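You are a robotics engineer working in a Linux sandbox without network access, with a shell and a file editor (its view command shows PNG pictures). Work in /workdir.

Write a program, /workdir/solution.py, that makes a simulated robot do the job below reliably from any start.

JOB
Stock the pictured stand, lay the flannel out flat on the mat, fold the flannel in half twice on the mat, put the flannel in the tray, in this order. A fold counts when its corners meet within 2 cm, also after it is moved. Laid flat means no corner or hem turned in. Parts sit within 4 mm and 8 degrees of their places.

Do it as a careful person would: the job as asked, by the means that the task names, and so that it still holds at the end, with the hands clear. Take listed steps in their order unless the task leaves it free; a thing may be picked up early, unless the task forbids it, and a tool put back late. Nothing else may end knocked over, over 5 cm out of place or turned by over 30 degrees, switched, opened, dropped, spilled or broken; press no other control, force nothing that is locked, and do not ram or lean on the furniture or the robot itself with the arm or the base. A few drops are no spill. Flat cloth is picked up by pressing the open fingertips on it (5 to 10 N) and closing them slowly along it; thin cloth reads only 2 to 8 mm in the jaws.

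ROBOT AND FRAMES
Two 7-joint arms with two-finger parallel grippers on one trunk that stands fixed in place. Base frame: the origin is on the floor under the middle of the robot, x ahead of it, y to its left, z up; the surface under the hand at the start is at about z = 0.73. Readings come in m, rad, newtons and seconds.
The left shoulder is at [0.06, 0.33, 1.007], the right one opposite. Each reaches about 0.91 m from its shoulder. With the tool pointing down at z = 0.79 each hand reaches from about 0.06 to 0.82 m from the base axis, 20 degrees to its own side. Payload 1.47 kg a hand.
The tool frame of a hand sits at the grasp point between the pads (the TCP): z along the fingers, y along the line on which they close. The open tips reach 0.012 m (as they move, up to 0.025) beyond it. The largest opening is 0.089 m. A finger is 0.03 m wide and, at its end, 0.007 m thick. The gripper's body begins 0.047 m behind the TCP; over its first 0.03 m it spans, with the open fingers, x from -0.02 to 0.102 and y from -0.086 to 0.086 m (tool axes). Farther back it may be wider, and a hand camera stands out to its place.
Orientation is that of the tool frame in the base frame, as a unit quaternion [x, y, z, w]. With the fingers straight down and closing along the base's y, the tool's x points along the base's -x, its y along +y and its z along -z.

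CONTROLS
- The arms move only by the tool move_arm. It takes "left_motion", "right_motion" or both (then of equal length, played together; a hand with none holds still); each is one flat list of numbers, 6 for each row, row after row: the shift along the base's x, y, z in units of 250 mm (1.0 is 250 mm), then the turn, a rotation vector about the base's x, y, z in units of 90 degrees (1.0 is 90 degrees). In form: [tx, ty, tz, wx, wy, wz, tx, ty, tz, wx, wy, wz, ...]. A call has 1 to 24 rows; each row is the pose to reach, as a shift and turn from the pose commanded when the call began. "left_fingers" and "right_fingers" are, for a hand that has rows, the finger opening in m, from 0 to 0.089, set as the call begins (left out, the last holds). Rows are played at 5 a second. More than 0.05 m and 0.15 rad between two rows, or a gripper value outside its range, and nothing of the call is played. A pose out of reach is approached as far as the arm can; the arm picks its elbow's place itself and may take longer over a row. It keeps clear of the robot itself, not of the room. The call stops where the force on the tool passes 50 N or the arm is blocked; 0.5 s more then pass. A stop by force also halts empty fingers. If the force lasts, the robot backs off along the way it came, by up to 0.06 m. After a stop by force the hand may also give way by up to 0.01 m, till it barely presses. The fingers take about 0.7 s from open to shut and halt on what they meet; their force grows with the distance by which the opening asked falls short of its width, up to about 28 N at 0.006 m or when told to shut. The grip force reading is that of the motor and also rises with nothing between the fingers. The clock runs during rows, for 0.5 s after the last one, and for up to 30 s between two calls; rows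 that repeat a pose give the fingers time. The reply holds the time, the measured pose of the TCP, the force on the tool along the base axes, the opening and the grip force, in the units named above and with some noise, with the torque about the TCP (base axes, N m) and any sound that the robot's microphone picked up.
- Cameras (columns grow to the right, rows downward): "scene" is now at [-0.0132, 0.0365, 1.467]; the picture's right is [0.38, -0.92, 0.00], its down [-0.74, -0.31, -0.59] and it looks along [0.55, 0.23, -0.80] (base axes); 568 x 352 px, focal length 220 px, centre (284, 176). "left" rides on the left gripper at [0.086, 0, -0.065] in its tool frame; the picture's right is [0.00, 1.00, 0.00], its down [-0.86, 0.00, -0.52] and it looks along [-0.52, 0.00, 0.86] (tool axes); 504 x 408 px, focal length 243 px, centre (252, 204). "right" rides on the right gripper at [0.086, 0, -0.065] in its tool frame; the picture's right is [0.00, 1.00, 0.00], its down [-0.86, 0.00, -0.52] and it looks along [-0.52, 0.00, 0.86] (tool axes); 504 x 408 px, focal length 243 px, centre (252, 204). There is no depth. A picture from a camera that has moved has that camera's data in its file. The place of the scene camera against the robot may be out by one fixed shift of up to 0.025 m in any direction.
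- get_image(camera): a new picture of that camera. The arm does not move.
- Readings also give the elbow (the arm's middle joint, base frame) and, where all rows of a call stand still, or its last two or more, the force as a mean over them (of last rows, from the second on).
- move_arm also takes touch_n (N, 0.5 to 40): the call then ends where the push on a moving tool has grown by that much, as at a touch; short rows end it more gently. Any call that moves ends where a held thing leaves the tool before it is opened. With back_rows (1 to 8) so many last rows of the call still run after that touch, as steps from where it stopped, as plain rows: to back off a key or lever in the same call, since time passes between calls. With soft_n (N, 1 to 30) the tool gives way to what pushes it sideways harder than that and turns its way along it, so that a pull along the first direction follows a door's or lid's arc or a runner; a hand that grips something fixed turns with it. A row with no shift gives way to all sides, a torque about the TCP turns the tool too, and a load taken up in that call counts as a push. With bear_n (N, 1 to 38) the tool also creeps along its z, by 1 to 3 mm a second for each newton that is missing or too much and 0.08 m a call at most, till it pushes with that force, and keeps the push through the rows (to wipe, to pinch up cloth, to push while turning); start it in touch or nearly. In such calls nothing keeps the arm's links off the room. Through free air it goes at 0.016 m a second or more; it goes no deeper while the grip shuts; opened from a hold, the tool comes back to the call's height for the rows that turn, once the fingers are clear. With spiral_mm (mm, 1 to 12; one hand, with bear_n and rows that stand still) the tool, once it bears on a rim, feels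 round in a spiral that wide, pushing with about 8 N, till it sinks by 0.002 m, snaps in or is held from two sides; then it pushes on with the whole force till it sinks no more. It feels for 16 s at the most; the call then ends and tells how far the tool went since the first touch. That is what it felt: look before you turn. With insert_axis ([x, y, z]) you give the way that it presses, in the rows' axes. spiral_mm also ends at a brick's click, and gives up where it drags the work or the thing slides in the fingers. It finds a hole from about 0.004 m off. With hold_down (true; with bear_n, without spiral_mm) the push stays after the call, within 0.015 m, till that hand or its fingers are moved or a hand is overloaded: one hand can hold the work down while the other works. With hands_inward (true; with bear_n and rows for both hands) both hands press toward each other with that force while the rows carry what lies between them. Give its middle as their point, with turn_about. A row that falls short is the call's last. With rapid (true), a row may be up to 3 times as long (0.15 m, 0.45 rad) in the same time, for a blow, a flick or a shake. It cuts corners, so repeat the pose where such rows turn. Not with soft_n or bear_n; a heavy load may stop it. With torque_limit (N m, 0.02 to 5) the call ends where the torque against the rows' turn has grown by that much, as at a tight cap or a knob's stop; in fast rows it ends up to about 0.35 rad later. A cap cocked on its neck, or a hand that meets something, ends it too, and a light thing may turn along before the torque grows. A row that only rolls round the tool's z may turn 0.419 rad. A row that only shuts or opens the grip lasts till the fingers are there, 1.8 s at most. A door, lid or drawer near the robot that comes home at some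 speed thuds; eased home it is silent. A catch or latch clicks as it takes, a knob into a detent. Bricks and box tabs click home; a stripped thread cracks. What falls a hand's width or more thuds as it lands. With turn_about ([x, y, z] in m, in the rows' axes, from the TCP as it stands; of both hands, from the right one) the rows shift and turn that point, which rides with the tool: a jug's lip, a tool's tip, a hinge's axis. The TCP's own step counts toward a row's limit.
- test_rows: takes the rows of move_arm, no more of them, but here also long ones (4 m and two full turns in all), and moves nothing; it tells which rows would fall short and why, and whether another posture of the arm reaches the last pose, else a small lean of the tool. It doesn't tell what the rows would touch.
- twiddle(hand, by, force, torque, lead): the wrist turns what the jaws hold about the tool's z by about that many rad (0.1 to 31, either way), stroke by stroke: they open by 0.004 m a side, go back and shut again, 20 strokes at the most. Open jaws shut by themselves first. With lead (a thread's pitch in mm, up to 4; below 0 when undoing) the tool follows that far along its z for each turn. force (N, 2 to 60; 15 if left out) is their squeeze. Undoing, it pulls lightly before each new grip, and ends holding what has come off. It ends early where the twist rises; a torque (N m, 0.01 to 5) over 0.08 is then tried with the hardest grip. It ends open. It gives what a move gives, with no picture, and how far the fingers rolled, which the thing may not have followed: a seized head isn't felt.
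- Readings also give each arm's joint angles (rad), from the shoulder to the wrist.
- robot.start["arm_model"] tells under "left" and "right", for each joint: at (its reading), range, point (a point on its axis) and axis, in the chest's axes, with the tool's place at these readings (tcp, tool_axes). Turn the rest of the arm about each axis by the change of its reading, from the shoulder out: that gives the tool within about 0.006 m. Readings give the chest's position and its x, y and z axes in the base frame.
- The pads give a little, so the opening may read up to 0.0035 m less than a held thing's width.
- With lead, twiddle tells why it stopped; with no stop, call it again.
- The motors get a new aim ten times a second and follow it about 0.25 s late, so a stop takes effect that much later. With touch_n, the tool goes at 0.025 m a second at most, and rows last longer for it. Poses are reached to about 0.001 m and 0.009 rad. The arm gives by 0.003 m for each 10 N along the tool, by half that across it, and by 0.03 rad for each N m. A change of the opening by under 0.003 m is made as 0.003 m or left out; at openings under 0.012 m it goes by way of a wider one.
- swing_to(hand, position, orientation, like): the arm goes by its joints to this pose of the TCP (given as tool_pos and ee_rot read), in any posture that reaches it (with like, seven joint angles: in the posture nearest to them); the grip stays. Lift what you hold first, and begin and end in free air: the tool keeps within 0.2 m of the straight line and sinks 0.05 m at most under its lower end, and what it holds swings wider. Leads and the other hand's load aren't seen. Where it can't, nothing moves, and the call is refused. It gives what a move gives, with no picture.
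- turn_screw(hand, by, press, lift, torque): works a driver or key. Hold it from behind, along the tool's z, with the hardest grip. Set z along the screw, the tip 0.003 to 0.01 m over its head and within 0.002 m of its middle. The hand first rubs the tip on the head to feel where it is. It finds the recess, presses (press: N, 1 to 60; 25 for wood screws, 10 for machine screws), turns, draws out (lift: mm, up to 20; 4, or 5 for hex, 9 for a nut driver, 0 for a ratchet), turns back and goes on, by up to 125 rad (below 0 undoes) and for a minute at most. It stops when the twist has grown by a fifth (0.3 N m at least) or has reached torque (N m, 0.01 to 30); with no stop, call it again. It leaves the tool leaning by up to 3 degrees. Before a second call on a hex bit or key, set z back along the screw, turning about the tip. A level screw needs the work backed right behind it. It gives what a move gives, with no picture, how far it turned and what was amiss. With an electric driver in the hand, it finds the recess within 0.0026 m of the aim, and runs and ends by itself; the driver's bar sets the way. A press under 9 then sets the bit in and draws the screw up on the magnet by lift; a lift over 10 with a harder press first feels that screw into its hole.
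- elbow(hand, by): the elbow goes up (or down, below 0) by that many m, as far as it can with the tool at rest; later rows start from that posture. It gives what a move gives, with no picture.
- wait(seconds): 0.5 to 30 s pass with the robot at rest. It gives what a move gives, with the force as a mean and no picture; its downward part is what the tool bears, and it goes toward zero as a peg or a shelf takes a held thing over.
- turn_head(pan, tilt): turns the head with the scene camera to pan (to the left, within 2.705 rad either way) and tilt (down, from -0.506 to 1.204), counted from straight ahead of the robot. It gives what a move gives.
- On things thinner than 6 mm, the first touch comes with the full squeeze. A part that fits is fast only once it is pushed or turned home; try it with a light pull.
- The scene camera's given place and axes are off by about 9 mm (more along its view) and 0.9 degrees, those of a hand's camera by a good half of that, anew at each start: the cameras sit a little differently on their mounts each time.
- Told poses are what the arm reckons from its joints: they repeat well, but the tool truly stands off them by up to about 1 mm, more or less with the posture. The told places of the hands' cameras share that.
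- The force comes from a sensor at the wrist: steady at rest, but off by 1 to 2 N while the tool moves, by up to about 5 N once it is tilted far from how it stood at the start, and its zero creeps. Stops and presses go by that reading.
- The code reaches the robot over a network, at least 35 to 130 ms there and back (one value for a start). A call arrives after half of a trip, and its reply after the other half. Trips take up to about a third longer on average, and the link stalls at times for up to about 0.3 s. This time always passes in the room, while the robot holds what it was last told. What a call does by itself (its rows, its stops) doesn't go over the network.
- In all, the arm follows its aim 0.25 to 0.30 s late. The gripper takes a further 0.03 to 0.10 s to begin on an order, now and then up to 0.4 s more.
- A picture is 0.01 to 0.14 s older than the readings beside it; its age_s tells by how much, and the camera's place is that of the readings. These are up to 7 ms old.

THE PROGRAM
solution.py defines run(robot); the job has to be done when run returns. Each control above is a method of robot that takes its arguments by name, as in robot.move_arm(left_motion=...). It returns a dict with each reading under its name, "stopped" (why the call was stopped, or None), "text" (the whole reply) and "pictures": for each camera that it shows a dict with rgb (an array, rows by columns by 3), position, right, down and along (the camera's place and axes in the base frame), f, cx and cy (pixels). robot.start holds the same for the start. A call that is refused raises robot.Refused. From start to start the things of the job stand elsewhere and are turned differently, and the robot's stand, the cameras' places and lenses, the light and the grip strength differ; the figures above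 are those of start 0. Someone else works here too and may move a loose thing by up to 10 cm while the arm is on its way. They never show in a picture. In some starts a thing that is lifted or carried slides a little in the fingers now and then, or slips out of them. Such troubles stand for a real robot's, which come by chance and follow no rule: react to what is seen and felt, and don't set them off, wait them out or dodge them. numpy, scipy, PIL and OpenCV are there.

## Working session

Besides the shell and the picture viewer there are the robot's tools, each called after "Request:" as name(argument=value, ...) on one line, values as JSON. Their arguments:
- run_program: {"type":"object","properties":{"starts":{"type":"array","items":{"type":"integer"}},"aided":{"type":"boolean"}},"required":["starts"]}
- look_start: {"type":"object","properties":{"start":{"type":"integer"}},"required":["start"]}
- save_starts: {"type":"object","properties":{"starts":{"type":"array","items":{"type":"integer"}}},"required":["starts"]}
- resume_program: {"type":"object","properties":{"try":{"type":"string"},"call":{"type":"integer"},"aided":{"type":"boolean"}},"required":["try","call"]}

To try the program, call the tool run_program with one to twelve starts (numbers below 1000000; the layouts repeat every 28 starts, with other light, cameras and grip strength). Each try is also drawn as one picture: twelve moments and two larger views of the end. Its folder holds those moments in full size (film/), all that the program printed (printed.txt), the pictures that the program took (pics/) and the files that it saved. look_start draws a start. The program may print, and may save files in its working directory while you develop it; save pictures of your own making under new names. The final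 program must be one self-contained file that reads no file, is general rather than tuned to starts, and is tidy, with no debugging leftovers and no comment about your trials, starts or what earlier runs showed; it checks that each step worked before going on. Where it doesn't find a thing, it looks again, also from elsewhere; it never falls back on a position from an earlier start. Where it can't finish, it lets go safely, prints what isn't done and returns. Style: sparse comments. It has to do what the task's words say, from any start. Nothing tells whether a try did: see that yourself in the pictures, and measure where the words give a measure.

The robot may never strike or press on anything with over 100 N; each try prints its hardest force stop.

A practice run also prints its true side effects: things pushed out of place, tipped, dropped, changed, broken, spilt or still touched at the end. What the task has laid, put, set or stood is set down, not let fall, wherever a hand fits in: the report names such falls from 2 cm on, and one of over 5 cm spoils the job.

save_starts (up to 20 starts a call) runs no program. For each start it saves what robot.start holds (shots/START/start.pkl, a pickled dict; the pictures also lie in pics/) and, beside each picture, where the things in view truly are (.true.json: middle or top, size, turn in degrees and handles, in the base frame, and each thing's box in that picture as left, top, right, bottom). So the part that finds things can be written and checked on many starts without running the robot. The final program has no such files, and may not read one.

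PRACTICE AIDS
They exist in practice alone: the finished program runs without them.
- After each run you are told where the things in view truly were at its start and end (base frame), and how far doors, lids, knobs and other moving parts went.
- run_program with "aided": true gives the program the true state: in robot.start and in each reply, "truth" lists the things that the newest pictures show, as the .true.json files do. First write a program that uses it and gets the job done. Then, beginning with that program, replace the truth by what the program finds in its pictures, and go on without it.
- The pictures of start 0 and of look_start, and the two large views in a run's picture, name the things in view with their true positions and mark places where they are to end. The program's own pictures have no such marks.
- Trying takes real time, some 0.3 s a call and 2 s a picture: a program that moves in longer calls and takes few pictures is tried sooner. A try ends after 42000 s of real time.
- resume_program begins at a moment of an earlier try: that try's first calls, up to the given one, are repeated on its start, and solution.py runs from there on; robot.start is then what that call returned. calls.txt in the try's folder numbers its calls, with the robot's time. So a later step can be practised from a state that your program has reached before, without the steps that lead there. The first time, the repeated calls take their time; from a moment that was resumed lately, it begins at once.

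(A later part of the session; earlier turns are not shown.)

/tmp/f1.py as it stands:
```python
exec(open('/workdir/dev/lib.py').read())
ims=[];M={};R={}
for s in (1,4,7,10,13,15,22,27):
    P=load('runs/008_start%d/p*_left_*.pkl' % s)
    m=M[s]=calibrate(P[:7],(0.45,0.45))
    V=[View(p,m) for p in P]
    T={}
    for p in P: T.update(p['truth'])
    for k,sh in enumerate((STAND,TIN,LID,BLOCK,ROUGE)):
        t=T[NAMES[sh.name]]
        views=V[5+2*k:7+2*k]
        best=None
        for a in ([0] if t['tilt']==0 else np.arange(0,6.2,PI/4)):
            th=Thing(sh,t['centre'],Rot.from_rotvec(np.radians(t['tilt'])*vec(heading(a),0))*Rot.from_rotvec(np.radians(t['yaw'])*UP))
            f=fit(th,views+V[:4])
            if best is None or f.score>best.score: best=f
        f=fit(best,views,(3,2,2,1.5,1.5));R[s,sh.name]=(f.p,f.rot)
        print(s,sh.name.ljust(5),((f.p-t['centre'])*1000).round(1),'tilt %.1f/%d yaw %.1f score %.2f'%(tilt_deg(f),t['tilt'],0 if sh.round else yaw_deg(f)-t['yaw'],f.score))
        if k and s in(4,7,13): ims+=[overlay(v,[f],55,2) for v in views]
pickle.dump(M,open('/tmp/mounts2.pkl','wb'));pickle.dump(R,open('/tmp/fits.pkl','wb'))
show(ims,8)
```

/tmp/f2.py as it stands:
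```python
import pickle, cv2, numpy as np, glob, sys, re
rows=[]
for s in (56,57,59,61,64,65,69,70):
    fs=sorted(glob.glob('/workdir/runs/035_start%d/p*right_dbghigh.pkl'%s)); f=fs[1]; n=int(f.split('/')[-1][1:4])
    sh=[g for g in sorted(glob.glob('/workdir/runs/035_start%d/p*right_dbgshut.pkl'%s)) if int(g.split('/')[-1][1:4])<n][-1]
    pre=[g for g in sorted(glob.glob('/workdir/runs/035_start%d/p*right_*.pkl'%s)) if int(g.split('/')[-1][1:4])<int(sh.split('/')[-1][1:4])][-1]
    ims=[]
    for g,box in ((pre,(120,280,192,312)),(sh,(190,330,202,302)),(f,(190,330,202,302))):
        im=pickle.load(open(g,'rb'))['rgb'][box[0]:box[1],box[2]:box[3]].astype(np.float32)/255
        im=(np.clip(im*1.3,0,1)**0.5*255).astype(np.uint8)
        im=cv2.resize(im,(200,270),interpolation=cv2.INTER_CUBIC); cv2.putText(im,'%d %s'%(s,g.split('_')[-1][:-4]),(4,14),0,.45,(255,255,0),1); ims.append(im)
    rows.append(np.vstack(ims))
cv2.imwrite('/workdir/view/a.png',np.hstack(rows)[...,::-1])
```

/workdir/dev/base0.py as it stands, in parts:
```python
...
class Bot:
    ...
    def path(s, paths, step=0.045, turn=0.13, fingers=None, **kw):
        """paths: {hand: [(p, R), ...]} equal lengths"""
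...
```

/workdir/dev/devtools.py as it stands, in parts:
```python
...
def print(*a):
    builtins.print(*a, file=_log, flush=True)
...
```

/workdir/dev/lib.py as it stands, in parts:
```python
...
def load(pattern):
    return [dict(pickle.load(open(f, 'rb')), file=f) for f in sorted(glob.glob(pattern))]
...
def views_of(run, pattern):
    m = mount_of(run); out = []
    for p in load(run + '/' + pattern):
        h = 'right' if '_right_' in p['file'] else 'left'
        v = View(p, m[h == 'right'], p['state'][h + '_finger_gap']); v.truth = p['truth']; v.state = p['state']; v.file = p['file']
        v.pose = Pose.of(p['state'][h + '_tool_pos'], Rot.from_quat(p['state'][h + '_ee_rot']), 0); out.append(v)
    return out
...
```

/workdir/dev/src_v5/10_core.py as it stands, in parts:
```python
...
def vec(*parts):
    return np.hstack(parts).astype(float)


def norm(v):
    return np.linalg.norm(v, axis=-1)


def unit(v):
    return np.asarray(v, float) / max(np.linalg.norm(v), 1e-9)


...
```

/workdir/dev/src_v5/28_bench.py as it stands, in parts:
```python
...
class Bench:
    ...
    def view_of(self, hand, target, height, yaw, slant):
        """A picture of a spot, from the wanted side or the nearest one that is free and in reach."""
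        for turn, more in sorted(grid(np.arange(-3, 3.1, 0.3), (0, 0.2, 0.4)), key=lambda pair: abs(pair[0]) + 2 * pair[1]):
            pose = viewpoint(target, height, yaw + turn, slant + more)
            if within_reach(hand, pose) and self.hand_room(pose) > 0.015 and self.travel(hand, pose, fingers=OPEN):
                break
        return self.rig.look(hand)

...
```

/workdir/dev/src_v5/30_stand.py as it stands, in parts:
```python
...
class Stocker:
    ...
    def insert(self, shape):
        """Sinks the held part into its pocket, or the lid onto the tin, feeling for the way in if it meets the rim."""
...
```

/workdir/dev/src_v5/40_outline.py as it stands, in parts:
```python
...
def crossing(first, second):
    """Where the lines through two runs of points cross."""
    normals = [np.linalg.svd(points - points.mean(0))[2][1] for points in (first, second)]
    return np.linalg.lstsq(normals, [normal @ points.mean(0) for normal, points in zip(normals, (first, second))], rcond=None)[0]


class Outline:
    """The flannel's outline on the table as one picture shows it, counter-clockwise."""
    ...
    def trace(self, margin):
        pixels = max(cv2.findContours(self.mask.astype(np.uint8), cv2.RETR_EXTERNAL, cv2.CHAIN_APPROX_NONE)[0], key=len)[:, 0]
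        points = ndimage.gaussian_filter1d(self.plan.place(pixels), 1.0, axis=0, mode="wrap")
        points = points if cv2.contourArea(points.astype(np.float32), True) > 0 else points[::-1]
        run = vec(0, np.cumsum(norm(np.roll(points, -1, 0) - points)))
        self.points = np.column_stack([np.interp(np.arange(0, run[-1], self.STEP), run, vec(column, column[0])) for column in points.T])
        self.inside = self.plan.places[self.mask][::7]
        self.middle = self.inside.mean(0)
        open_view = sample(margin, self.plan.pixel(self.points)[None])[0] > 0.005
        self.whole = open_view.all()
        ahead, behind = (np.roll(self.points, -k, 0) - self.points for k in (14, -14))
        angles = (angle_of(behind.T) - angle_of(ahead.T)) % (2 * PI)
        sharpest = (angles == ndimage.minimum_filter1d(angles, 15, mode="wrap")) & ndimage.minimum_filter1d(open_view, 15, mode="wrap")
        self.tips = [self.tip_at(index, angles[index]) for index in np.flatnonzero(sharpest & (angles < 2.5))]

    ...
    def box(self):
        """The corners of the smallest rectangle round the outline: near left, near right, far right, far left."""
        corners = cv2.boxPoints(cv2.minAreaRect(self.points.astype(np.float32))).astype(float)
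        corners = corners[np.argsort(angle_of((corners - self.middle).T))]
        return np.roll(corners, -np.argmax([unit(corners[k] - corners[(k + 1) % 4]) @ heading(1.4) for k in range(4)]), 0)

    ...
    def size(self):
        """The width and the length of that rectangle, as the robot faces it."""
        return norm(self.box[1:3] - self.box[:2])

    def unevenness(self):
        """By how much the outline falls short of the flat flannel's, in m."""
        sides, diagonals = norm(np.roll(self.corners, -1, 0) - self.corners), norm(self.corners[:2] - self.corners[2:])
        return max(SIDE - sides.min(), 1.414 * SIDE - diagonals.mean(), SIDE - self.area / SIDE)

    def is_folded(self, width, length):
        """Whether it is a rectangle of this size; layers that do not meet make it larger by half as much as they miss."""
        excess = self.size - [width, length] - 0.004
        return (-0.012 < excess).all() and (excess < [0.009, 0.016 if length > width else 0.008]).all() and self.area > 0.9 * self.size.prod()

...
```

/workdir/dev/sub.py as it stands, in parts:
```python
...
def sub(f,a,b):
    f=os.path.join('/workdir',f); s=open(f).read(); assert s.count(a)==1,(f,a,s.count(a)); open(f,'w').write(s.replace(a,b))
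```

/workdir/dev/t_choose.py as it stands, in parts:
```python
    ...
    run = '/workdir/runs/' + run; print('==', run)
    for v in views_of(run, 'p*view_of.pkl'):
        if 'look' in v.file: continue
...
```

```bash
cd /workdir; R=$(cd runs; ls -d 045_* 048_*); python3 dev/curl.py $R; cat dev/shear.py | head -30; python3 dev/shear.py $R | cut -c1-260; cat dev/f1.py; python3 dev/f1.py $R | cut -c1-220
```

```text
held same c3l:1>1 c3l:1>1 c0r:1>1 c1r:1>7 c1r:2>1 c2l:4>9 c0r:5>7 c3l:6>1 c2l:8>10 c2l:9>8 c0r:10>5 c1l:10>1 c1r:13>11 c2r:14>2
held flip c0r:1>10 c1r:1>14 c2l:1>12 c2l:1>9 c0r:1>12 c0r:1>10 c3r:1>15 c2l:1>16 c1r:1>1 c0r:1>12 c2l:1>12 c2l:1>13 c0r:1>10 c2l:1>13 c1r:1>14 c2l:1>12 c0r:1>9 c2l:1>15 c2l:2>10 c3r:2>14 c1r:3>13 c3l:5>1 c1l:5>10 c1r:5>9 c1r:5>1 c0l:6>3 c1l:7>8 c1r:9>2 c1r:10>1 c2l:11>14 c3l:11>2 c1l:11>9 c2l:12>9 c3r:14>1 c3r:14>9 c2l:15>1 c1r:17>10 c1l:20>-5 c1r:22>1 c2l:27>3
held from heap c1:2 c2:11 c1:7 c2:34 c0:11 c3:1 c0:7 c1:8 c0:1 c3:1 c1:18 c2:3 c0:11 c3:12 c2:9 c3:12 c0:13 c1:17 c0:14 c3:1 c0:10 c1:11 c0:1 c3:1 c0:4 c1:23
trailing same c3L:1>5 c0L:1>3 c1R:1>1 c1R:1>13 c2L:1>1 c2L:1>1 c0R:1>1 c0R:2>1 c0R:4>1 c3L:13>11 c1R:13>16 c2L:13>8 c3R:23>28 c3L:28>27
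trailing flip c3L:-16>13 c3R:-11>13 c1L:-5>18 c0R:1>1 c3L:1>13 c1R:1>11 c2L:1>2 c3L:1>12 c0R:1>6 c3L:1>8 c0R:1>1 c3L:1>1 c0R:1>1 c3L:1>12 c3L:1>23 c2L:1>1 c3L:1>7 c3L:1>8 c2L:1>12 c3R:1>14 c0R:1>1 c3L:1>5 c0R:2>1 c3R:3>1 c0R:3>5 c2R:3>7 c0R:4>2 c2L:5>1 c2L:9>1 c0R:9>1 c1L:9>1 c0R:9>1 c0R:11>7 c0R:13>1 c0R:14>1 c1L:18>1 c1L:23>1 c3R:26>1 c1R:30>2 c2L:34>4
trailing from heap c0:1 c3:12 c0:1 c3:3 c1:7 c2:1 c2:6 c3:5 c1:4 c2:1 c0:6 c3:14 c1:14 c2:2 c0:2 c1:1 c2:1 c3:1 c1:1 c2:1 c2:1 c3:9 c1:1 c2:11 c2:27 c3:2
"""shear.py run...: material shear (diagonal 0-2 less 1-3, /1.414) after each pass, and when hanging"""
import sys,re,numpy as np
def own(l): return np.array([[int(x) for x in c.split(',')] for c in re.search(r'own ((?:-?\d+,-?\d+,-?\d+ ?){4})',l).group(1).split()])
def sense(c): return np.sign(sum(c[k,0]*c[(k+1)%4,1]-c[k,1]*c[(k+1)%4,0] for k in range(4)))
n=np.linalg.norm
for r in sys.argv[1:]:
    L=open('/workdir/runs/%s/log.txt'%r).read().split('\n'); s=''; h=None
    for l in L:
        if l.startswith('hang'): h=own(l)
        if l.startswith('outline') and 'own' in l: c=own(l); o=float(re.search(r'open ([\d.]+)',l).group(1))
        if l.startswith('STEP'):
            if 'flat' in l and o>0.93 and h is not None:
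                sh=lambda c:(n(c[0]-c[2])-n(c[1]-c[3]))/1.414
                k=np.argsort(-h[:,2]); top=sorted(k[:2],key=lambda i:h[i,1]); bot=sorted(k[2:],key=lambda i:h[i,1])
                s+='  | %+d hang %+.0f (dz top %+d bot %+d, dy %+d) lay %+.0f'%(sense(c),sh(h),h[top[1],2]-h[top[0],2],h[bot[1],2]-h[bot[0],2],(h[bot,1].sum()-h[top,1].sum())/2,sh(c))
            elif 'flat' in l: s+=' .'
            h=None
    print(r[-3:],s)
280  .  | -1 hang +8 (dz top -22 bot +0, dy -18) lay +11 .
283  . .  | +1 hang -8 (dz top -23 bot -12, dy +241) lay +37  | -1 hang +37 (dz top -27 bot +2, dy -307) lay +28 . . . .
287  . .  | +1 hang +6 (dz top +11 bot -5, dy +8) lay +5 .
290 
291 
293   | +1 hang +31 (dz top -21 bot -23, dy +9) lay +25 .  | -1 hang +13 (dz top -4 bot -1, dy -14) lay +12 . . . .  | -1 hang +10 (dz top -6 bot -2, dy -13) lay +6 . .
294  .  | -1 hang +24 (dz top -29 bot -30, dy -4) lay +4 .
298   | +1 hang +52 (dz top -38 bot +94, dy +70) lay +19  | -1 hang +3 (dz top -21 bot -7, dy -16) lay +10 .  | -1 hang +25 (dz top +1 bot -4, dy -26) lay +3 .  | +1 hang -3 (dz top +17 bot -5, dy +3) lay +4 .
299 
301  . .  | -1 hang +16 (dz top -18 bot -20, dy -1) lay +1 .  | +1 hang +3 (dz top -6 bot -10, dy -10) lay +3 .
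304  .  | +1 hang +43 (dz top -22 bot -46, dy +10) lay +43 . .  | -1 hang +4 (dz top -25 bot -1, dy -16) lay +7 .
307  . . .  | -1 hang +18 (dz top -1 bot -13, dy -24) lay +10 . . .
310  .  | -1 hang +29 (dz top -14 bot -32, dy -49) lay +17  | -1 hang +30 (dz top -10 bot -20, dy +15) lay +20 . .  | +1 hang +19 (dz top -12 bot -6, dy +9) lay +14  | -1 hang +11 (dz top -16 bot -7, dy -22) lay +6
318  . . . .  | +1 hang +21 (dz top -11 bot -24, dy +4) lay +17
319  . . .  | +1 hang +26 (dz top -13 bot -51, dy -5) lay +42  | +1 hang +32 (dz top -21 bot -47, dy +0) lay +31 . . .  | -1 hang +12 (dz top -11 bot -23, dy -4) lay +19
320  . .  | +1 hang +10 (dz top +8 bot -6, dy +11) lay +6
321   | +1 hang +29 (dz top -17 bot -25, dy +8) lay +30  | -1 hang +10 (dz top -6 bot +0, dy -12) lay +10 .  | +1 hang +14 (dz top -3 bot +8, dy -12) lay +46  | -1 hang +22 (dz top -4 bot +24, dy -11) lay +37  | -1 hang +17 (dz top -3 bot -17, dy +6) lay +22  
324  .  | -1 hang +9 (dz top -8 bot -17, dy -3) lay +11
325   | +1 hang +33 (dz top -19 bot -50, dy +0) lay +20  | -1 hang +5 (dz top -31 bot -8, dy -24) lay +6 . . .  | +1 hang -3 (dz top -30 bot -24, dy -29) lay +4  | -1 hang -0 (dz top -7 bot -6, dy -5) lay +2
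327 
330   | +1 hang +31 (dz top -17 bot -27, dy +9) lay +43  | -1 hang +2 (dz top +25 bot -4, dy +12) lay +9  | +1 hang +3 (dz top -6 bot -5, dy -7) lay +7
331   | +1 hang +28 (dz top -20 bot -36, dy +1) lay +28  | -1 hang +6 (dz top -34 bot -6, dy -25) lay +14 . .  | +1 hang +4 (dz top -15 bot -4, dy -13) lay +6
333  . . . . . . . . . . . . . . . . . . . . .
335  . .  | +1 hang -1 (dz top -7 bot -5, dy -6) lay +5 . . .  | -1 hang +20 (dz top -8 bot -5, dy +14) lay +14  | +1 hang +30 (dz top -3 bot +1, dy -30) lay +31
"""f1.py run...: corners before/while/after the first fold"""
import sys,re,numpy as np
def own(l): return np.array([[int(x) for x in c.split(',')] for c in re.search(r'own ((?:-?\d+,-?\d+,-?\d+ ?){4})',l).group(1).split()])
f=lambda x:str([int(round(v)) for v in x]).replace(' ','')
for r in sys.argv[1:]:
    L=open('/workdir/runs/%s/log.txt'%r).read().split('\n'); last=None; before=None; info=[]; st={}
    for l in L:
        if l.startswith('outline') and 'own' in l: last=own(l); size=re.search(r'\[(.*?)\]',l).group(1)
        if l.startswith('pinch'): info.append('g'+','.join('%.1f'%(1000*float(x)) for x in re.findall(r'0\.\d+',l)))
        if l.startswith(('high','down','shut')): st.setdefault(l.split()[0],own(l)); st.setdefault(l.split()[0]+'l',l)
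        if l.startswith('plan'): marks=np.array([[float(x) for x in m.split(',')] for m in re.findall(r'\(array\(\[(.*?)\]\)',l)])*1000; yaws=re.findall(r'float64\((-?[\d.]+)\)\)[],]',l)
        if l.startswith('STEP'):
            if 'once' in l and 'high' in st:
                o=np.argsort(before[:,1]); T=sorted(o[:2],key=lambda k:before[k,0]); B=sorted(o[2:],key=lambda k:before[k,0])
                def diff(c):
                    u=(c[T[1]]+c[B[1]]-c[T[0]]-c[B[0]])[:2]; u=u/np.linalg.norm(u); w=np.array([u[1],-u[0]])
                    return [(c[t]-c[b])[:2]@u for t,b in zip(T,B)],[(c[t]-c[b])[:2]@w for t,b in zip(T,B)],[(c[t]-c[b])[2] for t,b in zip(T,B)],w
                w=diff(before)[3]
                err=[(marks[1-k]-(before[T[k]]+before[B[k]])[:2]/2)@w for k in (0,1)]
                mv=[[(st['shut'][c]-before[c])[:2]@w*s for c,s in ((T[k],-1),(B[k],1))] for k in (0,1)]
                print(r[-3:],'flat shear',f(diff(before)[0]),'markerr',f(err),'in',f(mv[0]),f(mv[1]),'| hang x',f(diff(st['high'])[0]),'z',f(diff(st['high'])[2]),'| down x',f(diff(st['down'])[0]),'| end x',f(diff(last)[0]),'len',f(diff(last)[1]),'z',f(diff(last)[2]),' '.join(info),yaws[-2:])
            before=last; info=[]; st={}
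280 flat shear [5,12] markerr [-1,-2] in [20,11] [16,18] | hang x [0,11] z [3,0] | down x [6,7] | end x [7,7] len [1,4] z [2,1] g3.0,2.2 ['-3.15', '-0.01']
283 flat shear [-13,-26] markerr [-1,7] in [20,17] [16,18] | hang x [-10,-29] z [2,-3] | down x [-10,-29] | end x [-10,-29] len [297,286] z [2,-3] g2.1,2.7 ['-3.13', '0.01']
287 flat shear [-3,-7] markerr [0,1] in [17,15] [16,17] | hang x [3,-2] z [-2,4] | down x [0,-3] | end x [0,-2] len [5,-1] z [8,2] g2.7,2.7 ['-3.14', '-0.0']
294 flat shear [4,-12] markerr [0,0] in [16,16] [18,16] | hang x [-4,-9] z [1,2] | down x [0,-8] | end x [0,-8] len [3,2] z [3,7] g2.9,2.9 ['-3.18', '-0.03']
298 flat shear [-1,-8] markerr [2,3] in [18,17] [16,16] | hang x [5,-4] z [0,9] | down x [3,-6] | end x [3,-6] len [4,-2] z [12,12] g2.8,2.8 ['-3.13', '0.01']
301 flat shear [5,0] markerr [2,2] in [20,15] [16,17] | hang x [10,1] z [1,4] | down x [10,0] | end x [10,0] len [0,-1] z [16,2] g2.9,2.9 ['-3.18', '-0.04']
304 flat shear [6,8] markerr [0,-1] in [20,15] [16,18] | hang x [-2,7] z [4,-3] | down x [8,1] | end x [8,1] len [-1,5] z [2,6] g2.7,2.7 ['-3.15', '-0.0']
310 flat shear [6,6] markerr [2,5] in [21,13] [8,32] | hang x [4,13] z [6,-8] | down x [9,9] | end x [9,8] len [4,23] z [-4,6] g2.1,2.9 ['-3.25', '-0.11']
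318 flat shear [-14,-19] markerr [0,4] in [17,17] [13,18] | hang x [-5,-17] z [-4,9] | down x [-2,-15] | end x [-2,-15] len [8,-4] z [11,14] g2.8,2.8 ['-3.12', '0.02']
319 flat shear [-41,-23] markerr [1,6] in [14,14] [16,17] | hang x [-10,-14] z [-4,8] | down x [-6,-17] | end x [-6,-18] len [10,-1] z [2,16] g2.9,2.4 ['-3.1', '0.04']
319 flat shear [-13,-26] markerr [2,10] in [18,14] [16,16] | hang x [-3,-11] z [1,12] | down x [0,-13] | end x [0,-13] len [1,-7] z [7,2] g2.9,2.4 ['-3.11', '0.03']
320 flat shear [-5,-6] markerr [3,1] in [5,0] [19,20] | hang x [-8,-4] z [-13,0] | down x [-6,-5] | end x [-6,-5] len [17,5] z [8,3] g2.8,0.0 g1.5 ['-3.04', '0.1']
321 flat shear [7,13] markerr [4,0] in [20,16] [16,18] | hang x [6,12] z [3,-4] | down x [9,5] | end x [9,5] len [1,4] z [11,1] g2.9,2.4 ['-3.15', '-0.01']
324 flat shear [-4,-17] markerr [2,5] in [18,15] [15,17] | hang x [2,-13] z [0,4] | down x [0,-15] | end x [0,-15] len [-1,-6] z [8,14] g2.7,2.7 ['-3.13', '0.01']
325 flat shear [4,9] markerr [4,6] in [20,9] [14,16] | hang x [-12,2] z [38,-13] | down x [-6,-4] | end x [-6,-5] len [-36,28] z [0,6] g2.1,2.1 ['-3.18', '-0.03']
325 flat shear [3,1] markerr [5,3] in [19,15] [16,19] | hang x [-11,-12] z [34,-3] | down x [-9,-17] | end x [-8,-17] len [-33,6] z [13,0] g2.7,1.2 g2.7 ['-3.14', '0.0']
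330 flat shear [4,10] markerr [4,1] in [18,18] [17,18] | hang x [1,0] z [-2,-7] | down x [3,1] | end x [3,1] len [3,2] z [8,1] g3.2,2.7 ['-3.14', '-0.0']
331 flat shear [11,16] markerr [1,1] in [10,12] [13,19] | hang x [3,14] z [3,-6] | down x [13,11] | end x [13,11] len [8,5] z [1,1] g2.9,1.9 ['-3.2', '-0.06']
331 flat shear [5,6] markerr [3,0] in [19,15] [13,16] | hang x [1,1] z [2,-3] | down x [4,0] | end x [4,0] len [-3,4] z [12,6] g2.9,2.9 ['-3.14', '-0.0']
335 flat shear [-6,-4] markerr [1,1] in [13,10] [20,18] | hang x [-9,-5] z [0,-3] | down x [-10,-13] | end x [-10,-12] len [1,14] z [0,-1] g2.5,2.8 ['-3.13', '0.01']
```

```bash
cd /workdir; R=$(cd runs; ls -d 045_* 048_*); python3 dev/f2.py $R | cut -c1-240; cat dev/tops.py dev/flats.py dev/t_cloth.py
```

```text
280  | s T2,3 B1,2 l g2.2 | s T14,18 B8,4 r g2.2 | s T32,35 B20,15 r g4.1
      hang z[64, 46, 44, 70]  =>  dx[12,28,25,-65] dy[-18,-8,-8,34] z[1,2,1,1] 172x184
283  | s T0,0 B0,0 l g2.4 | s T0,0 B0,0 r g2.4 | s T0,0 B0,0 r g3.6
      hang z[1, 4, 7, 9]  =>  dx[152,172,-161,-162] dy[-138,148,143,-153] z[1,4,7,9] 179x184
287  | s T1,4 B1,3 l g3.6 | s T14,19 B13,18 r g6.8
      hang z[48, 41, 41, 51]  =>  dx[2,5,1,-8] dy[0,-1,4,-3] z[15,11,1,1] 175x175
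      tray dx[0,2,0,-2] dy[0,-1,2,0] z[17,15,6,5] 173x173
294  | s T2,3 B1,3 l g4.4 | s T14,20 B13,20 r g4.7
      hang z[56, 41, 45, 51]  =>  dx[0,8,3,-11] dy[0,0,3,-4] z[10,3,1,1] 173x175
      tray dx[-5,6,4,-5] dy[0,0,0,-1] z[15,8,6,5] 172x173
298  | s T2,2 B2,2 l g4.0 | s T15,18 B14,16 r g6.0
      hang z[46, 36, 34, 45]  =>  dx[0,7,2,-10] dy[2,0,4,-5] z[17,3,2,1] 174x174
      tray dx[-7,1,3,1] dy[0,-4,1,3] z[21,8,7,5] 173x170
301  | s T3,4 B4,4 l g3.6 | s T17,14 B17,14 r g6.0
      hang z[43, 39, 37, 54]  =>  dx[3,5,4,-12] dy[0,1,0,-3] z[6,4,3,1] 174x174
      tray dx[0,1,1,-1] dy[0,1,-5,4] z[10,8,7,5] 174x172
304  | s T3,2 B3,2 l g3.6 | s T13,16 B10,5 r g2.4 | s T31,39 B23,21 r g3.6
      hang z[77, 51, 44, 72]  =>  dx[-3,15,10,-21] dy[-12,2,0,8] z[10,1,1,1] 176x182
318  | s T6,1 B5,1 l g3.2 | s T19,17 B18,14 r g4.4
      hang z[62, 39, 42, 49]  =>  dx[-9,11,7,-8] dy[6,-4,6,-8] z[19,2,1,1] 176x177
      tray dx[-18,8,6,2] dy[2,-2,2,-1] z[24,8,6,5] 174x177
319  | s T3,1 B3,2 l g4.0 | s T21,18 B18,18 r g4.0 | u T18,14 B15,17 | s T38,29 B33,33 r g5.3
      hang z[76, 62, 65, 72]  =>  dx[1,10,8,-20] dy[7,0,8,-15] z[21,3,1,1] 185x176
320  | s T4,1 B5,2 l g4.0 | s T20,18 B17,17 r g4.0 | u T16,19 B16,26 | s T38,28 B32,35 r g5.9
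      hang z[59, 54, 55, 60]  =>  dx[1,3,2,-6] dy[-1,-1,9,-7] z[15,11,1,1] 176x177
      tray dx[-4,2,0,0] dy[-3,3,7,-6] z[18,17,7,5] 174x171
321  | s T2,2 B2,1 l g3.5 | s T17,16 B11,8 r g2.4 | u T15,13 B7,1 | s T31,33 B23,15 r g4.0 | u T29,28 B20,10 | s T34,34 B25,15 r g4.0 | u T33,32 B24,14  =>  dx[136,149,-152,-134] dy[3,18,-9,-11] z[4,1,1,12] 174x298
324  | s T5,2 B4,2 l g4.0 | s T20,17 B18,16 r g4.4 | u T15,14 B13,14 | s T36,31 B34,32 r g5.3
      hang z[67, 52, 52, 59]  =>  dx[-3,5,3,-5] dy[9,-4,-1,-4] z[18,2,1,1] 173x175
      tray dx[-11,6,5,0] dy[4,-1,-1,0] z[22,8,7,5] 172x173
325  | s T3,1 B0,0 l g2.7 | s T21,13 B14,15 r g3.3 | u T17,5 B9,7 | s T39,29 B30,32 r g4.5
      hang z[59, 46, 45, 57]  =>  dx[1,9,10,-20] dy[-7,11,-2,0] z[10,3,4,1] 177x175
      tray dx[-6,8,10,-12] dy[-10,12,-2,0] z[14,8,9,5] 176x184
330  | s T4,2 B4,2 l g4.0 | s T22,15 B21,13 r g4.0 | u T16,11 B15,9 | s T34,32 B23,18 r g4.0 | u T30,51 B21,36 | s T53,52 B38,37 r g4.5
      hang z[70, 55, 54, 76]  =>  dx[19,19,17,-55] dy[-9,-5,-9,24] z[3,2,1,1] 174x176
      tray dx[1,3,1,-5] dy[3,5,-3,-5] z[8,7,7,5] 174x174
331  | s T2,3 B1,0 l g2.4 | s T13,19 B8,8 r g2.4 | u T14,15 B7,2 | s T22,19 B11,4 r g2.4 | u T24,22 B9,2 | s T31,35 B12,4 r g2.4 | u T33,33 B10,0  =>  dx[140,160,-169,-130] dy[-2,22,0,-20] z[1,6,1,1] 172x325
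331  | s T5,2 B4,3 l g4.0 | s T34,29 B34,30 r g6.7
      hang z[56, 52, 52, 56]  =>  dx[3,3,1,-7] dy[-1,3,0,-1] z[8,4,4,1] 176x175
      tray dx[0,1,2,-2] dy[-1,4,-2,-1] z[14,8,7,5] 172x173
335  | s T6,1 B4,1 l g3.1 | s T27,25 B19,16 r g4.0 | u T24,21 B12,14 | s T41,28 B21,20 r g4.0 | u T44,30 B25,22 | s T59,43 B37,34 r g4.3
      hang z[93, 66, 62, 73]  =>  dx[-6,19,15,-28] dy[-4,6,16,-18] z[8,6,1,1] 184x186
"""tops.py cols cell run... : the top views of the cloth, one row per run"""
import sys; sys.path.insert(0,'/workdir/dev')
from lib import *
cols=int(sys.argv[1]); px=int(sys.argv[2]); ims=[];lab=[]
for r in sys.argv[3:]:
    vs=[v for v in views_of('runs/'+r,'p*_left_view_of.pkl') if 'flannel' in v.truth]
    vs=[v for v in vs if norm(v.eye[:2]-v.truth['flannel']['centre'][:2])<.25]
    for v in vs[-cols:] if cols<0 else vs[:cols]:
        T=v.truth['flannel']; pl=Plan(T['centre'],.46,.46/px,.732); im=pl.draw(v,v.rgb)[0]
        for k,q in enumerate(T['own_corners']):
            x=tuple(pl.pixel(v.on_plane(v.project(q),.732)).round().astype(int).tolist()); cv2.circle(im,x,2,(255,255,0)); cv2.putText(im,str(k),(x[0]+3,x[1]),0,.35,(255,255,0))
        ims.append(im);lab.append('%s %s %.2f'%(r.split('start')[1],v.file.split('/')[-1][:4],T['lies_open']))
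    while len(ims)%cols: ims.append(np.zeros((px,px,3),np.uint8));lab.append('')
show(ims,cols,1,lab)
"""flats.py run...: the flat state before the first fold, corners enlarged"""
import sys; sys.path.insert(0,'/workdir/dev')
from lib import *
ims=[];lab=[]
for r in sys.argv[1:]:
    vs=[v for v in views_of('runs/'+r,'p*_left_view_of.pkl') if 'flannel' in v.truth and v.truth['flannel']['lies_open']>.96]
    vs=[v for v in vs if norm(v.eye[:2]-v.truth['flannel']['centre'][:2])<.25]
    v=vs[0]; T=v.truth['flannel']
    g=lambda im:(np.clip(im/255*1.3,0,1)**.6*255).astype(np.uint8)
    pl=Plan(T['centre'],.42,.42/240,.732); ims.append(g(pl.draw(v,v.rgb)[0])); lab.append(r[4:])
    for k,q in enumerate(T['own_corners']):
        c=np.array(q[:2])+.02*unit(np.array(T['centre'][:2])-q[:2])
        pl=Plan(c,.1,.1/240,.732); im=g(pl.draw(v,v.rgb)[0])
        cv2.circle(im,tuple(pl.pixel(v.on_plane(v.project(q),.732)).round().astype(int).tolist()),2,(255,255,0))
        ims.append(im); lab.append('c%d z%d'%(k,(q[2]-.73)*1000))
show(ims,5,1,lab)
import sys; sys.path.insert(0,'/workdir/dev')
from lib import *
def th(shape,t,dy=0): return Thing(shape,np.array(t.get('centre',t.get('top')),float),turned(np.radians(t['yaw']+dy)))
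class R: pass
def bench_of(s):
    T=layout(s); b=Bench(R()); b.rig.aim={'left':Pose((.4,.4,1),-1.6),'right':Pose((.33,-.17,1),-1.2)}
    b.note(th(MAT,T.get('mat',{'centre':[.45,.195,.73],'yaw':-90}),90))
    tr=T.get('tray',T.get('cloth tray')); b.note(Thing(TRAY,vec(tr.get('centre',tr.get('top'))[:2],.741),turned(np.radians(tr['yaw']))))
    b.note(th(LEAFLET,T.get('leaflet',{'centre':[.85,.2,.863],'yaw':-90}),90))
    b.note(th(BOARD,T.get('polishing board',{'centre':[.42,b[MAT].p[1]+.34,.735],'yaw':90}),90))
    b.note(th(STAND,T['polishing stand']))
    return b
if __name__=='__main__':
  for run in sorted(glob.glob('runs/008_*')+glob.glob('runs/009_*')):
    r=int(run.split('start')[1])
    if '009' in run and r in (1,4,7,13): continue
    f=Folder(bench_of(r)); t=time.time(); spot=f.spot(); t1=time.time()
    for p in load(run+'/p*_right_*.pkl')[::-1]:
        o=Outline(View(p,np.zeros(6)),f.place)
        if o.whole: break
    print(r,o.whole,'%.2f'%(o.area/.09),spot[0]-f.place,round(spot[1],2),[(round(c,2),a.p.round(2).tolist(),b.p.round(2).tolist()) for c,a,b in o.hems()[:2]],np.array(layout(r)['flannel']['own_corners'])[[3,0],:2].tolist())
    f.choose(o,spot); print('   t %.1f %.1f'%(t1-t,time.time()-t1))
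```

```bash
cd /workdir
cat dev/sub.py; cat > /tmp/e1.py <<'E'
import sys; sys.path.insert(0,'/workdir/dev')
from sub import sub
F='/workdir/src/40_outline.py'
sub(F,'''        self.whole = open_view.all()
''','''        self.whole, self.cut = open_view.all(), self.points[~open_view]
''')
sub(F,'''    def is_folded(self, width''','''    def beside(self, side, shares):
        """The points of the outline at these shares of the way along a side: 0 near, 1 right, 2 far, 3 left."""
        start, end = self.box[side % 4], self.box[(side + 1) % 4]
        return self.points[[np.argmin(norm(self.points - start - share * (end - start))) for share in shares]]

    def shear(self):
        """By how much the right side is ahead of the left one, either way."""
        sides = [self.beside(side, np.linspace(0.1, 0.9, 25)) for side in range(4)]
        corners = np.array([crossing(sides[k - 1], sides[k]) for k in range(4)])
        return np.ptp(norm(corners[:2] - corners[2:])) / 1.414

    def midline(self, side):
        """The points of a side and of the opposite one that lie halfway between the other two."""
        shares = np.linspace(0.08, 0.24, 9)
        inner = np.array([(self.beside(side + 1, run) + self.beside(side + 3, 1 - run)).mean(0) / 2 for run in (shares, 1 - shares)])
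        way = unit(inner[1] - inner[0])
        return np.array([inner[0] + way * ((self.beside(side + k, (0.45, 0.5, 0.55)).mean(0) - inner[0]) @ way) for k in (0, 2)])

    def is_folded(self, width''')
E
python3 /tmp/e1.py
cat > dev/t_meas.py <<'E'
import sys; sys.path.insert(0,'/workdir/dev')
from lib import *
f=lambda x:str([int(round(1000*v)) for v in np.ravel(x)]).replace(' ','')
flat=[];strip=[];pack=[]
for run in sorted(glob.glob('/workdir/runs/04[58]_*'))if len(sys.argv)<2 else sorted(glob.glob('/workdir/runs/%s_*'%sys.argv[1])):
    for v in views_of(run,'p*view_of.pkl'):
        by=pickle.load(open(v.file,'rb'))['by']
        if by[1] not in ('run','_run','attempt') or 'flannel' not in v.truth: continue
        T=v.truth['flannel']; c=np.array(T['own_corners']); tag=run[-3:]+v.file.split('/')[-1][:4]
        if T['lies_open']>.96:
            o=Outline(v,T['centre'],.6,.002)
            if not o.whole: continue
            k=[np.argmin(norm(c[:,:2]-b)) for b in o.box]; c=c[k]; true=np.array([c[2]+c[3],c[0]+c[1]])[:,:2]/2
            old=np.array([o.corners[2]+o.corners[3],o.corners[0]+o.corners[1]])/2; new=o.midline(2)
            flat.append(vec((old-true)[:,1],(new-true)[:,1]))
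            print(tag,'u%.0f'%(1000*o.unevenness()),'shear %.0f true %.0f'%(1000*o.shear(),1000*np.ptp(norm(c[:2]-c[2:]))/1.414),'old',f((old-true)[:,1]),'new',f((new-true)[:,1]),'z',f(c[:,2]-.73))
        elif .44<T['lies_open']<.55:
            o=Outline(v,T['centre'],.6,.004)
            if o.whole and o.size[0]<.2 and o.area>.85*o.size.prod():
                c=c[np.argsort(c[:,0])]; strip.append('%s size %s fill %.2f pairs %s %s'%(tag,f(o.size),o.area/o.size.prod(),f(c[0]-c[1]),f(c[2]-c[3]))+' mid '+f(o.midline(3)[:,0]-c[:,0].mean())+' box '+f(np.array([o.box[0]+o.box[3],o.box[1]+o.box[2]])[:,0]/2-c[:,0].mean()))
        elif T['lies_open']<.3:
            o=Outline(v,T['centre'],.6,.007+.004*(T['centre'][1]<.02))
            if o.whole and o.size.max()<.21 and o.area>.85*o.size.prod(): pack.append('%s size %s fill %.2f ALL %.0f 2D %.0f'%(tag,f(o.size),o.area/o.size.prod(),1000*max(norm(a-b) for a in c for b in c),1000*max(norm((a-b)[:2]) for a in c for b in c)))
print(np.mean(flat,0),np.std(flat,0)); print('\n'.join(strip+pack))
E
python3 dev/t_meas.py
```

```text
import os
def sub(f,a,b):
    f=os.path.join('/workdir',f); s=open(f).read(); assert s.count(a)==1,(f,a,s.count(a)); open(f,'w').write(s.replace(a,b))
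280p336 u0 shear 5 true 11 old [2,0] new [2,-2] z [11,2,1,12]
280p359 u1 shear 4 true 9 old [2,2] new [2,-2] z [11,2,1,10]
283p396 u12 shear 3 true 20 old [-7,1] new [-11,1] z [8,10,1,4]
287p435 u3 shear 8 true 5 old [-2,-1] new [0,2] z [1,11,7,1]
287p454 u2 shear 8 true 5 old [-2,0] new [1,2] z [1,11,5,1]
293p242 u13 shear 7 true 25 old [-1,5] new [-2,4] z [1,2,1,1]
293p265 u19 shear 7 true 28 old [0,3] new [-2,5] z [1,1,1,1]
293p308 u0 shear 1 true 12 old [1,-1] new [2,-3] z [12,14,1,13]
293p334 u1 shear 1 true 10 old [0,-1] new [1,-3] z [11,13,1,12]
293p349 u1 shear 1 true 10 old [1,-1] new [1,-3] z [11,13,1,12]
293p364 u2 shear 0 true 10 old [1,-1] new [1,-4] z [11,13,1,12]
293p378 u1 shear 0 true 10 old [0,-1] new [1,-4] z [11,13,1,12]
293p404 u9 shear 2 true 8 old [0,-1] new [1,-4] z [10,13,1,12]
293p410 u9 shear 2 true 8 old [0,-1] new [1,-4] z [10,13,1,12]
293p416 u9 shear 2 true 8 old [0,-1] new [1,-3] z [10,13,1,12]
293p422 u9 shear 2 true 8 old [0,-1] new [1,-3] z [10,13,1,12]
293p441 u8 shear 2 true 7 old [0,-1] new [1,-2] z [10,13,1,11]
293p447 u9 shear 2 true 7 old [1,-1] new [1,-2] z [10,13,1,11]
293p453 u8 shear 2 true 7 old [0,-1] new [1,-2] z [10,13,1,11]
293p459 u7 shear 2 true 7 old [1,0] new [2,-2] z [10,13,1,11]
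293p521 u0 shear 2 true 6 old [1,0] new [0,-1] z [8,11,1,11]
293p547 u-2 shear 1 true 5 old [0,0] new [0,-2] z [8,11,1,11]
293p561 u-1 shear 1 true 5 old [1,0] new [0,-1] z [8,11,1,11]
293p575 u-2 shear 1 true 5 old [0,0] new [-1,-2] z [8,11,1,11]
293p589 u-2 shear 2 true 5 old [1,0] new [-1,-2] z [8,11,1,11]
293p612 u-4 shear 0 true 4 old [1,0] new [0,-1] z [8,11,1,11]
293p627 u-2 shear 0 true 4 old [1,0] new [0,-1] z [8,11,1,11]
293p641 u-3 shear 0 true 4 old [1,0] new [0,-1] z [8,11,1,11]
294p283 u9 shear 1 true 4 old [0,0] new [2,3] z [8,7,5,6]
294p302 u9 shear 2 true 4 old [3,0] new [2,3] z [8,6,5,6]
298p318 u5 shear 6 true 10 old [2,-1] new [3,-3] z [9,2,1,13]
298p388 u4 shear 3 true 3 old [0,0] new [0,-5] z [9,1,1,5]
298p414 u3 shear 3 true 2 old [0,-1] new [-1,-4] z [9,1,1,5]
298p457 u1 shear 5 true 4 old [-3,-3] new [-3,0] z [1,12,11,1]
298p480 u-1 shear 6 true 4 old [-3,-2] new [-4,0] z [1,11,11,1]
301p342 u1 shear 1 true 1 old [0,-1] new [1,0] z [10,10,1,2]
301p368 u4 shear 1 true 0 old [0,-2] new [1,-3] z [9,9,1,2]
301p414 u-1 shear 1 true 3 old [-2,-3] new [-2,-1] z [10,15,1,1]
301p437 u1 shear 2 true 2 old [-2,-2] new [-2,-2] z [8,13,1,1]
304p413 u16 shear 11 true 38 old [-6,4] new [-8,3] z [1,3,22,1]
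304p468 u16 shear 11 true 39 old [-8,4] new [-8,3] z [1,3,22,1]
304p511 u1 shear 2 true 7 old [2,0] new [3,-3] z [16,1,5,12]
304p537 u1 shear 2 true 6 old [1,0] new [2,-3] z [11,1,5,10]
307p445 u5 shear 2 true 10 old [-2,-3] new [1,-1] z [1,13,6,8]
307p468 u6 shear 3 true 9 old [-2,-2] new [1,-1] z [1,12,5,7]
307p483 u6 shear 3 true 9 old [-2,-2] new [1,-1] z [1,12,5,7]
307p497 u4 shear 2 true 9 old [-2,-2] new [1,-1] z [1,12,5,7]
307p511 u6 shear 2 true 9 old [-2,-3] new [1,-1] z [1,12,5,7]
307p534 u4 shear 2 true 9 old [-2,-2] new [1,-1] z [1,12,5,7]
307p548 u3 shear 2 true 9 old [-2,-2] new [1,-1] z [1,12,5,7]
307p562 u7 shear 2 true 9 old [-2,-2] new [1,-1] z [1,12,5,7]
307p576 u5 shear 3 true 9 old [-1,-1] new [1,-1] z [1,12,5,7]
307p599 u4 shear 2 true 9 old [-1,-2] new [1,-1] z [1,12,5,7]
307p614 u5 shear 2 true 9 old [-1,-2] new [1,-1] z [1,12,5,7]
307p628 u5 shear 2 true 9 old [-2,-2] new [1,-1] z [1,12,5,7]
307p642 u5 shear 2 true 9 old [-2,-2] new [1,-1] z [1,12,5,7]
310p398 u14 shear 1 true 17 old [-1,-5] new [2,-7] z [14,1,1,1]
310p438 u14 shear 4 true 20 old [2,0] new [-5,4] z [1,2,1,3]
318p389 u7 shear 5 true 17 old [-2,2] new [-4,2] z [12,11,14,2]
319p396 u12 shear 14 true 31 old [-3,1] new [-3,2] z [1,7,16,1]
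319p667 u12 shear 3 true 19 old [-9,0] new [-10,-2] z [12,9,1,2]
320p340 u7 shear 2 true 6 old [0,-1] new [-1,4] z [2,12,2,1]
321p318 u14 shear 13 true 30 old [-1,3] new [-3,3] z [1,1,5,1]
321p359 u2 shear 3 true 10 old [2,-1] new [1,-2] z [12,9,1,12]
321p556 u27 shear 1 true 46 old [11,-1] new [21,-2] z [13,17,1,1]
321p599 u20 shear 1 true 37 old [8,-1] new [15,-3] z [13,10,1,23]
321p640 u14 shear 1 true 22 old [-5,1] new [-13,-2] z [1,1,28,8]
321p678 u11 shear 1 true 17 old [4,-3] new [6,-2] z [10,7,1,27]
324p263 u2 shear 6 true 11 old [-4,-1] new [-3,-2] z [9,10,13,1]
325p300 u-2 shear 4 true 6 old [-4,-1] new [0,-2] z [13,1,7,7]
325p622 u18 shear 5 true 4 old [-6,2] new [-1,3] z [1,14,1,1]
325p665 u9 shear 0 true 2 old [-1,-3] new [-2,-1] z [12,14,1,8]
330p280 u17 shear 12 true 43 old [-5,3] new [-10,4] z [1,1,20,1]
330p324 u7 shear 6 true 9 old [-2,-3] new [-3,0] z [-5,9,14,12]
330p364 u1 shear 2 true 7 old [2,-1] new [2,0] z [9,9,1,18]
331p297 u11 shear 12 true 28 old [-2,8] new [-4,8] z [1,1,10,1]
331p337 u10 shear 9 true 14 old [0,1] new [2,-5] z [15,1,1,5]
331p573 u2 shear 2 true 6 old [2,-1] new [1,-3] z [10,11,1,9]
335p357 u7 shear 0 true 5 old [2,1] new [-1,-1] z [1,1,1,11]
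335p697 u18 shear 6 true 31 old [5,2] new [16,-4] z [3,14,2,1]
[-0.0005 -0.0004  0.0001 -0.001 ] [0.0029 0.002  0.0048 0.0026]
280p391 size [174,344] fill 0.98 pairs [-7,1,-2] [-7,4,-1] mid [2,2] box [3,3]
287p485 size [172,343] fill 0.98 pairs [0,-5,8] [-2,1,2] mid [-1,-2] box [-3,-2]
294p334 size [171,342] fill 0.97 pairs [0,-3,3] [-8,-2,7] mid [2,-1] box [2,0]
298p512 size [172,343] fill 0.99 pairs [-3,4,-12] [-6,2,12] mid [0,0] box [1,0]
301p468 size [173,343] fill 0.98 pairs [-10,0,-16] [0,-1,-2] mid [0,-2] box [-1,0]
304p569 size [173,341] fill 0.98 pairs [-8,-1,-2] [-1,5,-6] mid [0,1] box [0,1]
310p691 size [178,348] fill 0.91 pairs [-9,4,4] [-9,23,-6] mid [0,7] box [5,5]
318p420 size [171,344] fill 0.98 pairs [-2,-8,11] [-15,4,14] mid [4,1] box [4,3]
319p427 size [171,348] fill 0.96 pairs [-6,-10,2] [-18,1,16] mid [7,1] box [5,3]
319p535 size [172,345] fill 0.96 pairs [-6,3,-7] [-10,-13,0] mid [28,-1] box [29,-1]
319p698 size [172,345] fill 0.98 pairs [0,1,-7] [-13,7,2] mid [6,2] box [6,3]
320p383 size [171,349] fill 0.96 pairs [-6,-17,8] [-5,-5,3] mid [-2,-4] box [0,-2]
321p390 size [172,342] fill 0.98 pairs [-9,1,-11] [-5,4,-1] mid [1,0] box [0,0]
324p294 size [170,343] fill 0.98 pairs [0,1,8] [-15,6,14] mid [3,1] box [3,2]
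325p332 size [172,345] fill 0.94 pairs [-8,36,0] [-3,-28,6] mid [-9,1] box [-8,4]
325p707 size [184,352] fill 0.92 pairs [-9,33,13] [-17,-6,0] mid [-4,-1] box [-3,-2]
330p396 size [171,341] fill 0.99 pairs [-3,3,-8] [-1,2,-1] mid [0,0] box [0,1]
331p368 size [171,349] fill 0.96 pairs [-13,8,-1] [-11,5,-1] mid [-3,1] box [-6,2]
331p449 size [174,329] fill 0.89 pairs [-39,20,0] [-20,-24,-5] mid [-15,-1] box [-11,-1]
331p483 size [184,340] fill 0.89 pairs [-46,8,0] [-19,-25,-5] mid [-54,-4] box [-56,1]
331p605 size [173,341] fill 0.98 pairs [-4,-3,-12] [0,-4,6] mid [1,1] box [1,1]
335p389 size [171,346] fill 0.97 pairs [-10,-1,0] [-12,-14,-1] mid [-1,2] box [0,1]
280p442 size [172,184] fill 0.94 ALL 103 2D 103
287p527 size [174,175] fill 0.97 ALL 18 2D 14
287p568 size [173,173] fill 0.98 ALL 12 2D 5
294p376 size [173,176] fill 0.96 ALL 21 2D 21
294p419 size [172,173] fill 0.98 ALL 13 2D 11
298p554 size [174,174] fill 0.97 ALL 20 2D 19
298p598 size [172,170] fill 0.99 ALL 19 2D 11
301p510 size [175,174] fill 0.98 ALL 18 2D 18
301p553 size [173,173] fill 0.97 ALL 10 2D 9
304p621 size [176,182] fill 0.93 ALL 37 2D 37
318p463 size [176,178] fill 0.95 ALL 29 2D 23
318p504 size [174,177] fill 0.96 ALL 32 2D 27
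319p487 size [185,176] fill 0.93 ALL 38 2D 38
320p444 size [176,176] fill 0.95 ALL 19 2D 19
320p488 size [173,171] fill 0.98 ALL 16 2D 14
324p354 size [173,175] fill 0.96 ALL 22 2D 16
324p397 size [172,173] fill 0.98 ALL 24 2D 19
325p392 size [176,175] fill 0.95 ALL 31 2D 31
325p432 size [176,184] fill 0.92 ALL 28 2D 27
330p473 size [174,176] fill 0.94 ALL 82 2D 82
330p513 size [173,175] fill 0.97 ALL 14 2D 13
331p648 size [176,174] fill 0.95 ALL 12 2D 11
331p688 size [172,173] fill 0.98 ALL 9 2D 6
335p466 size [183,186] fill 0.91 ALL 56 2D 56
```

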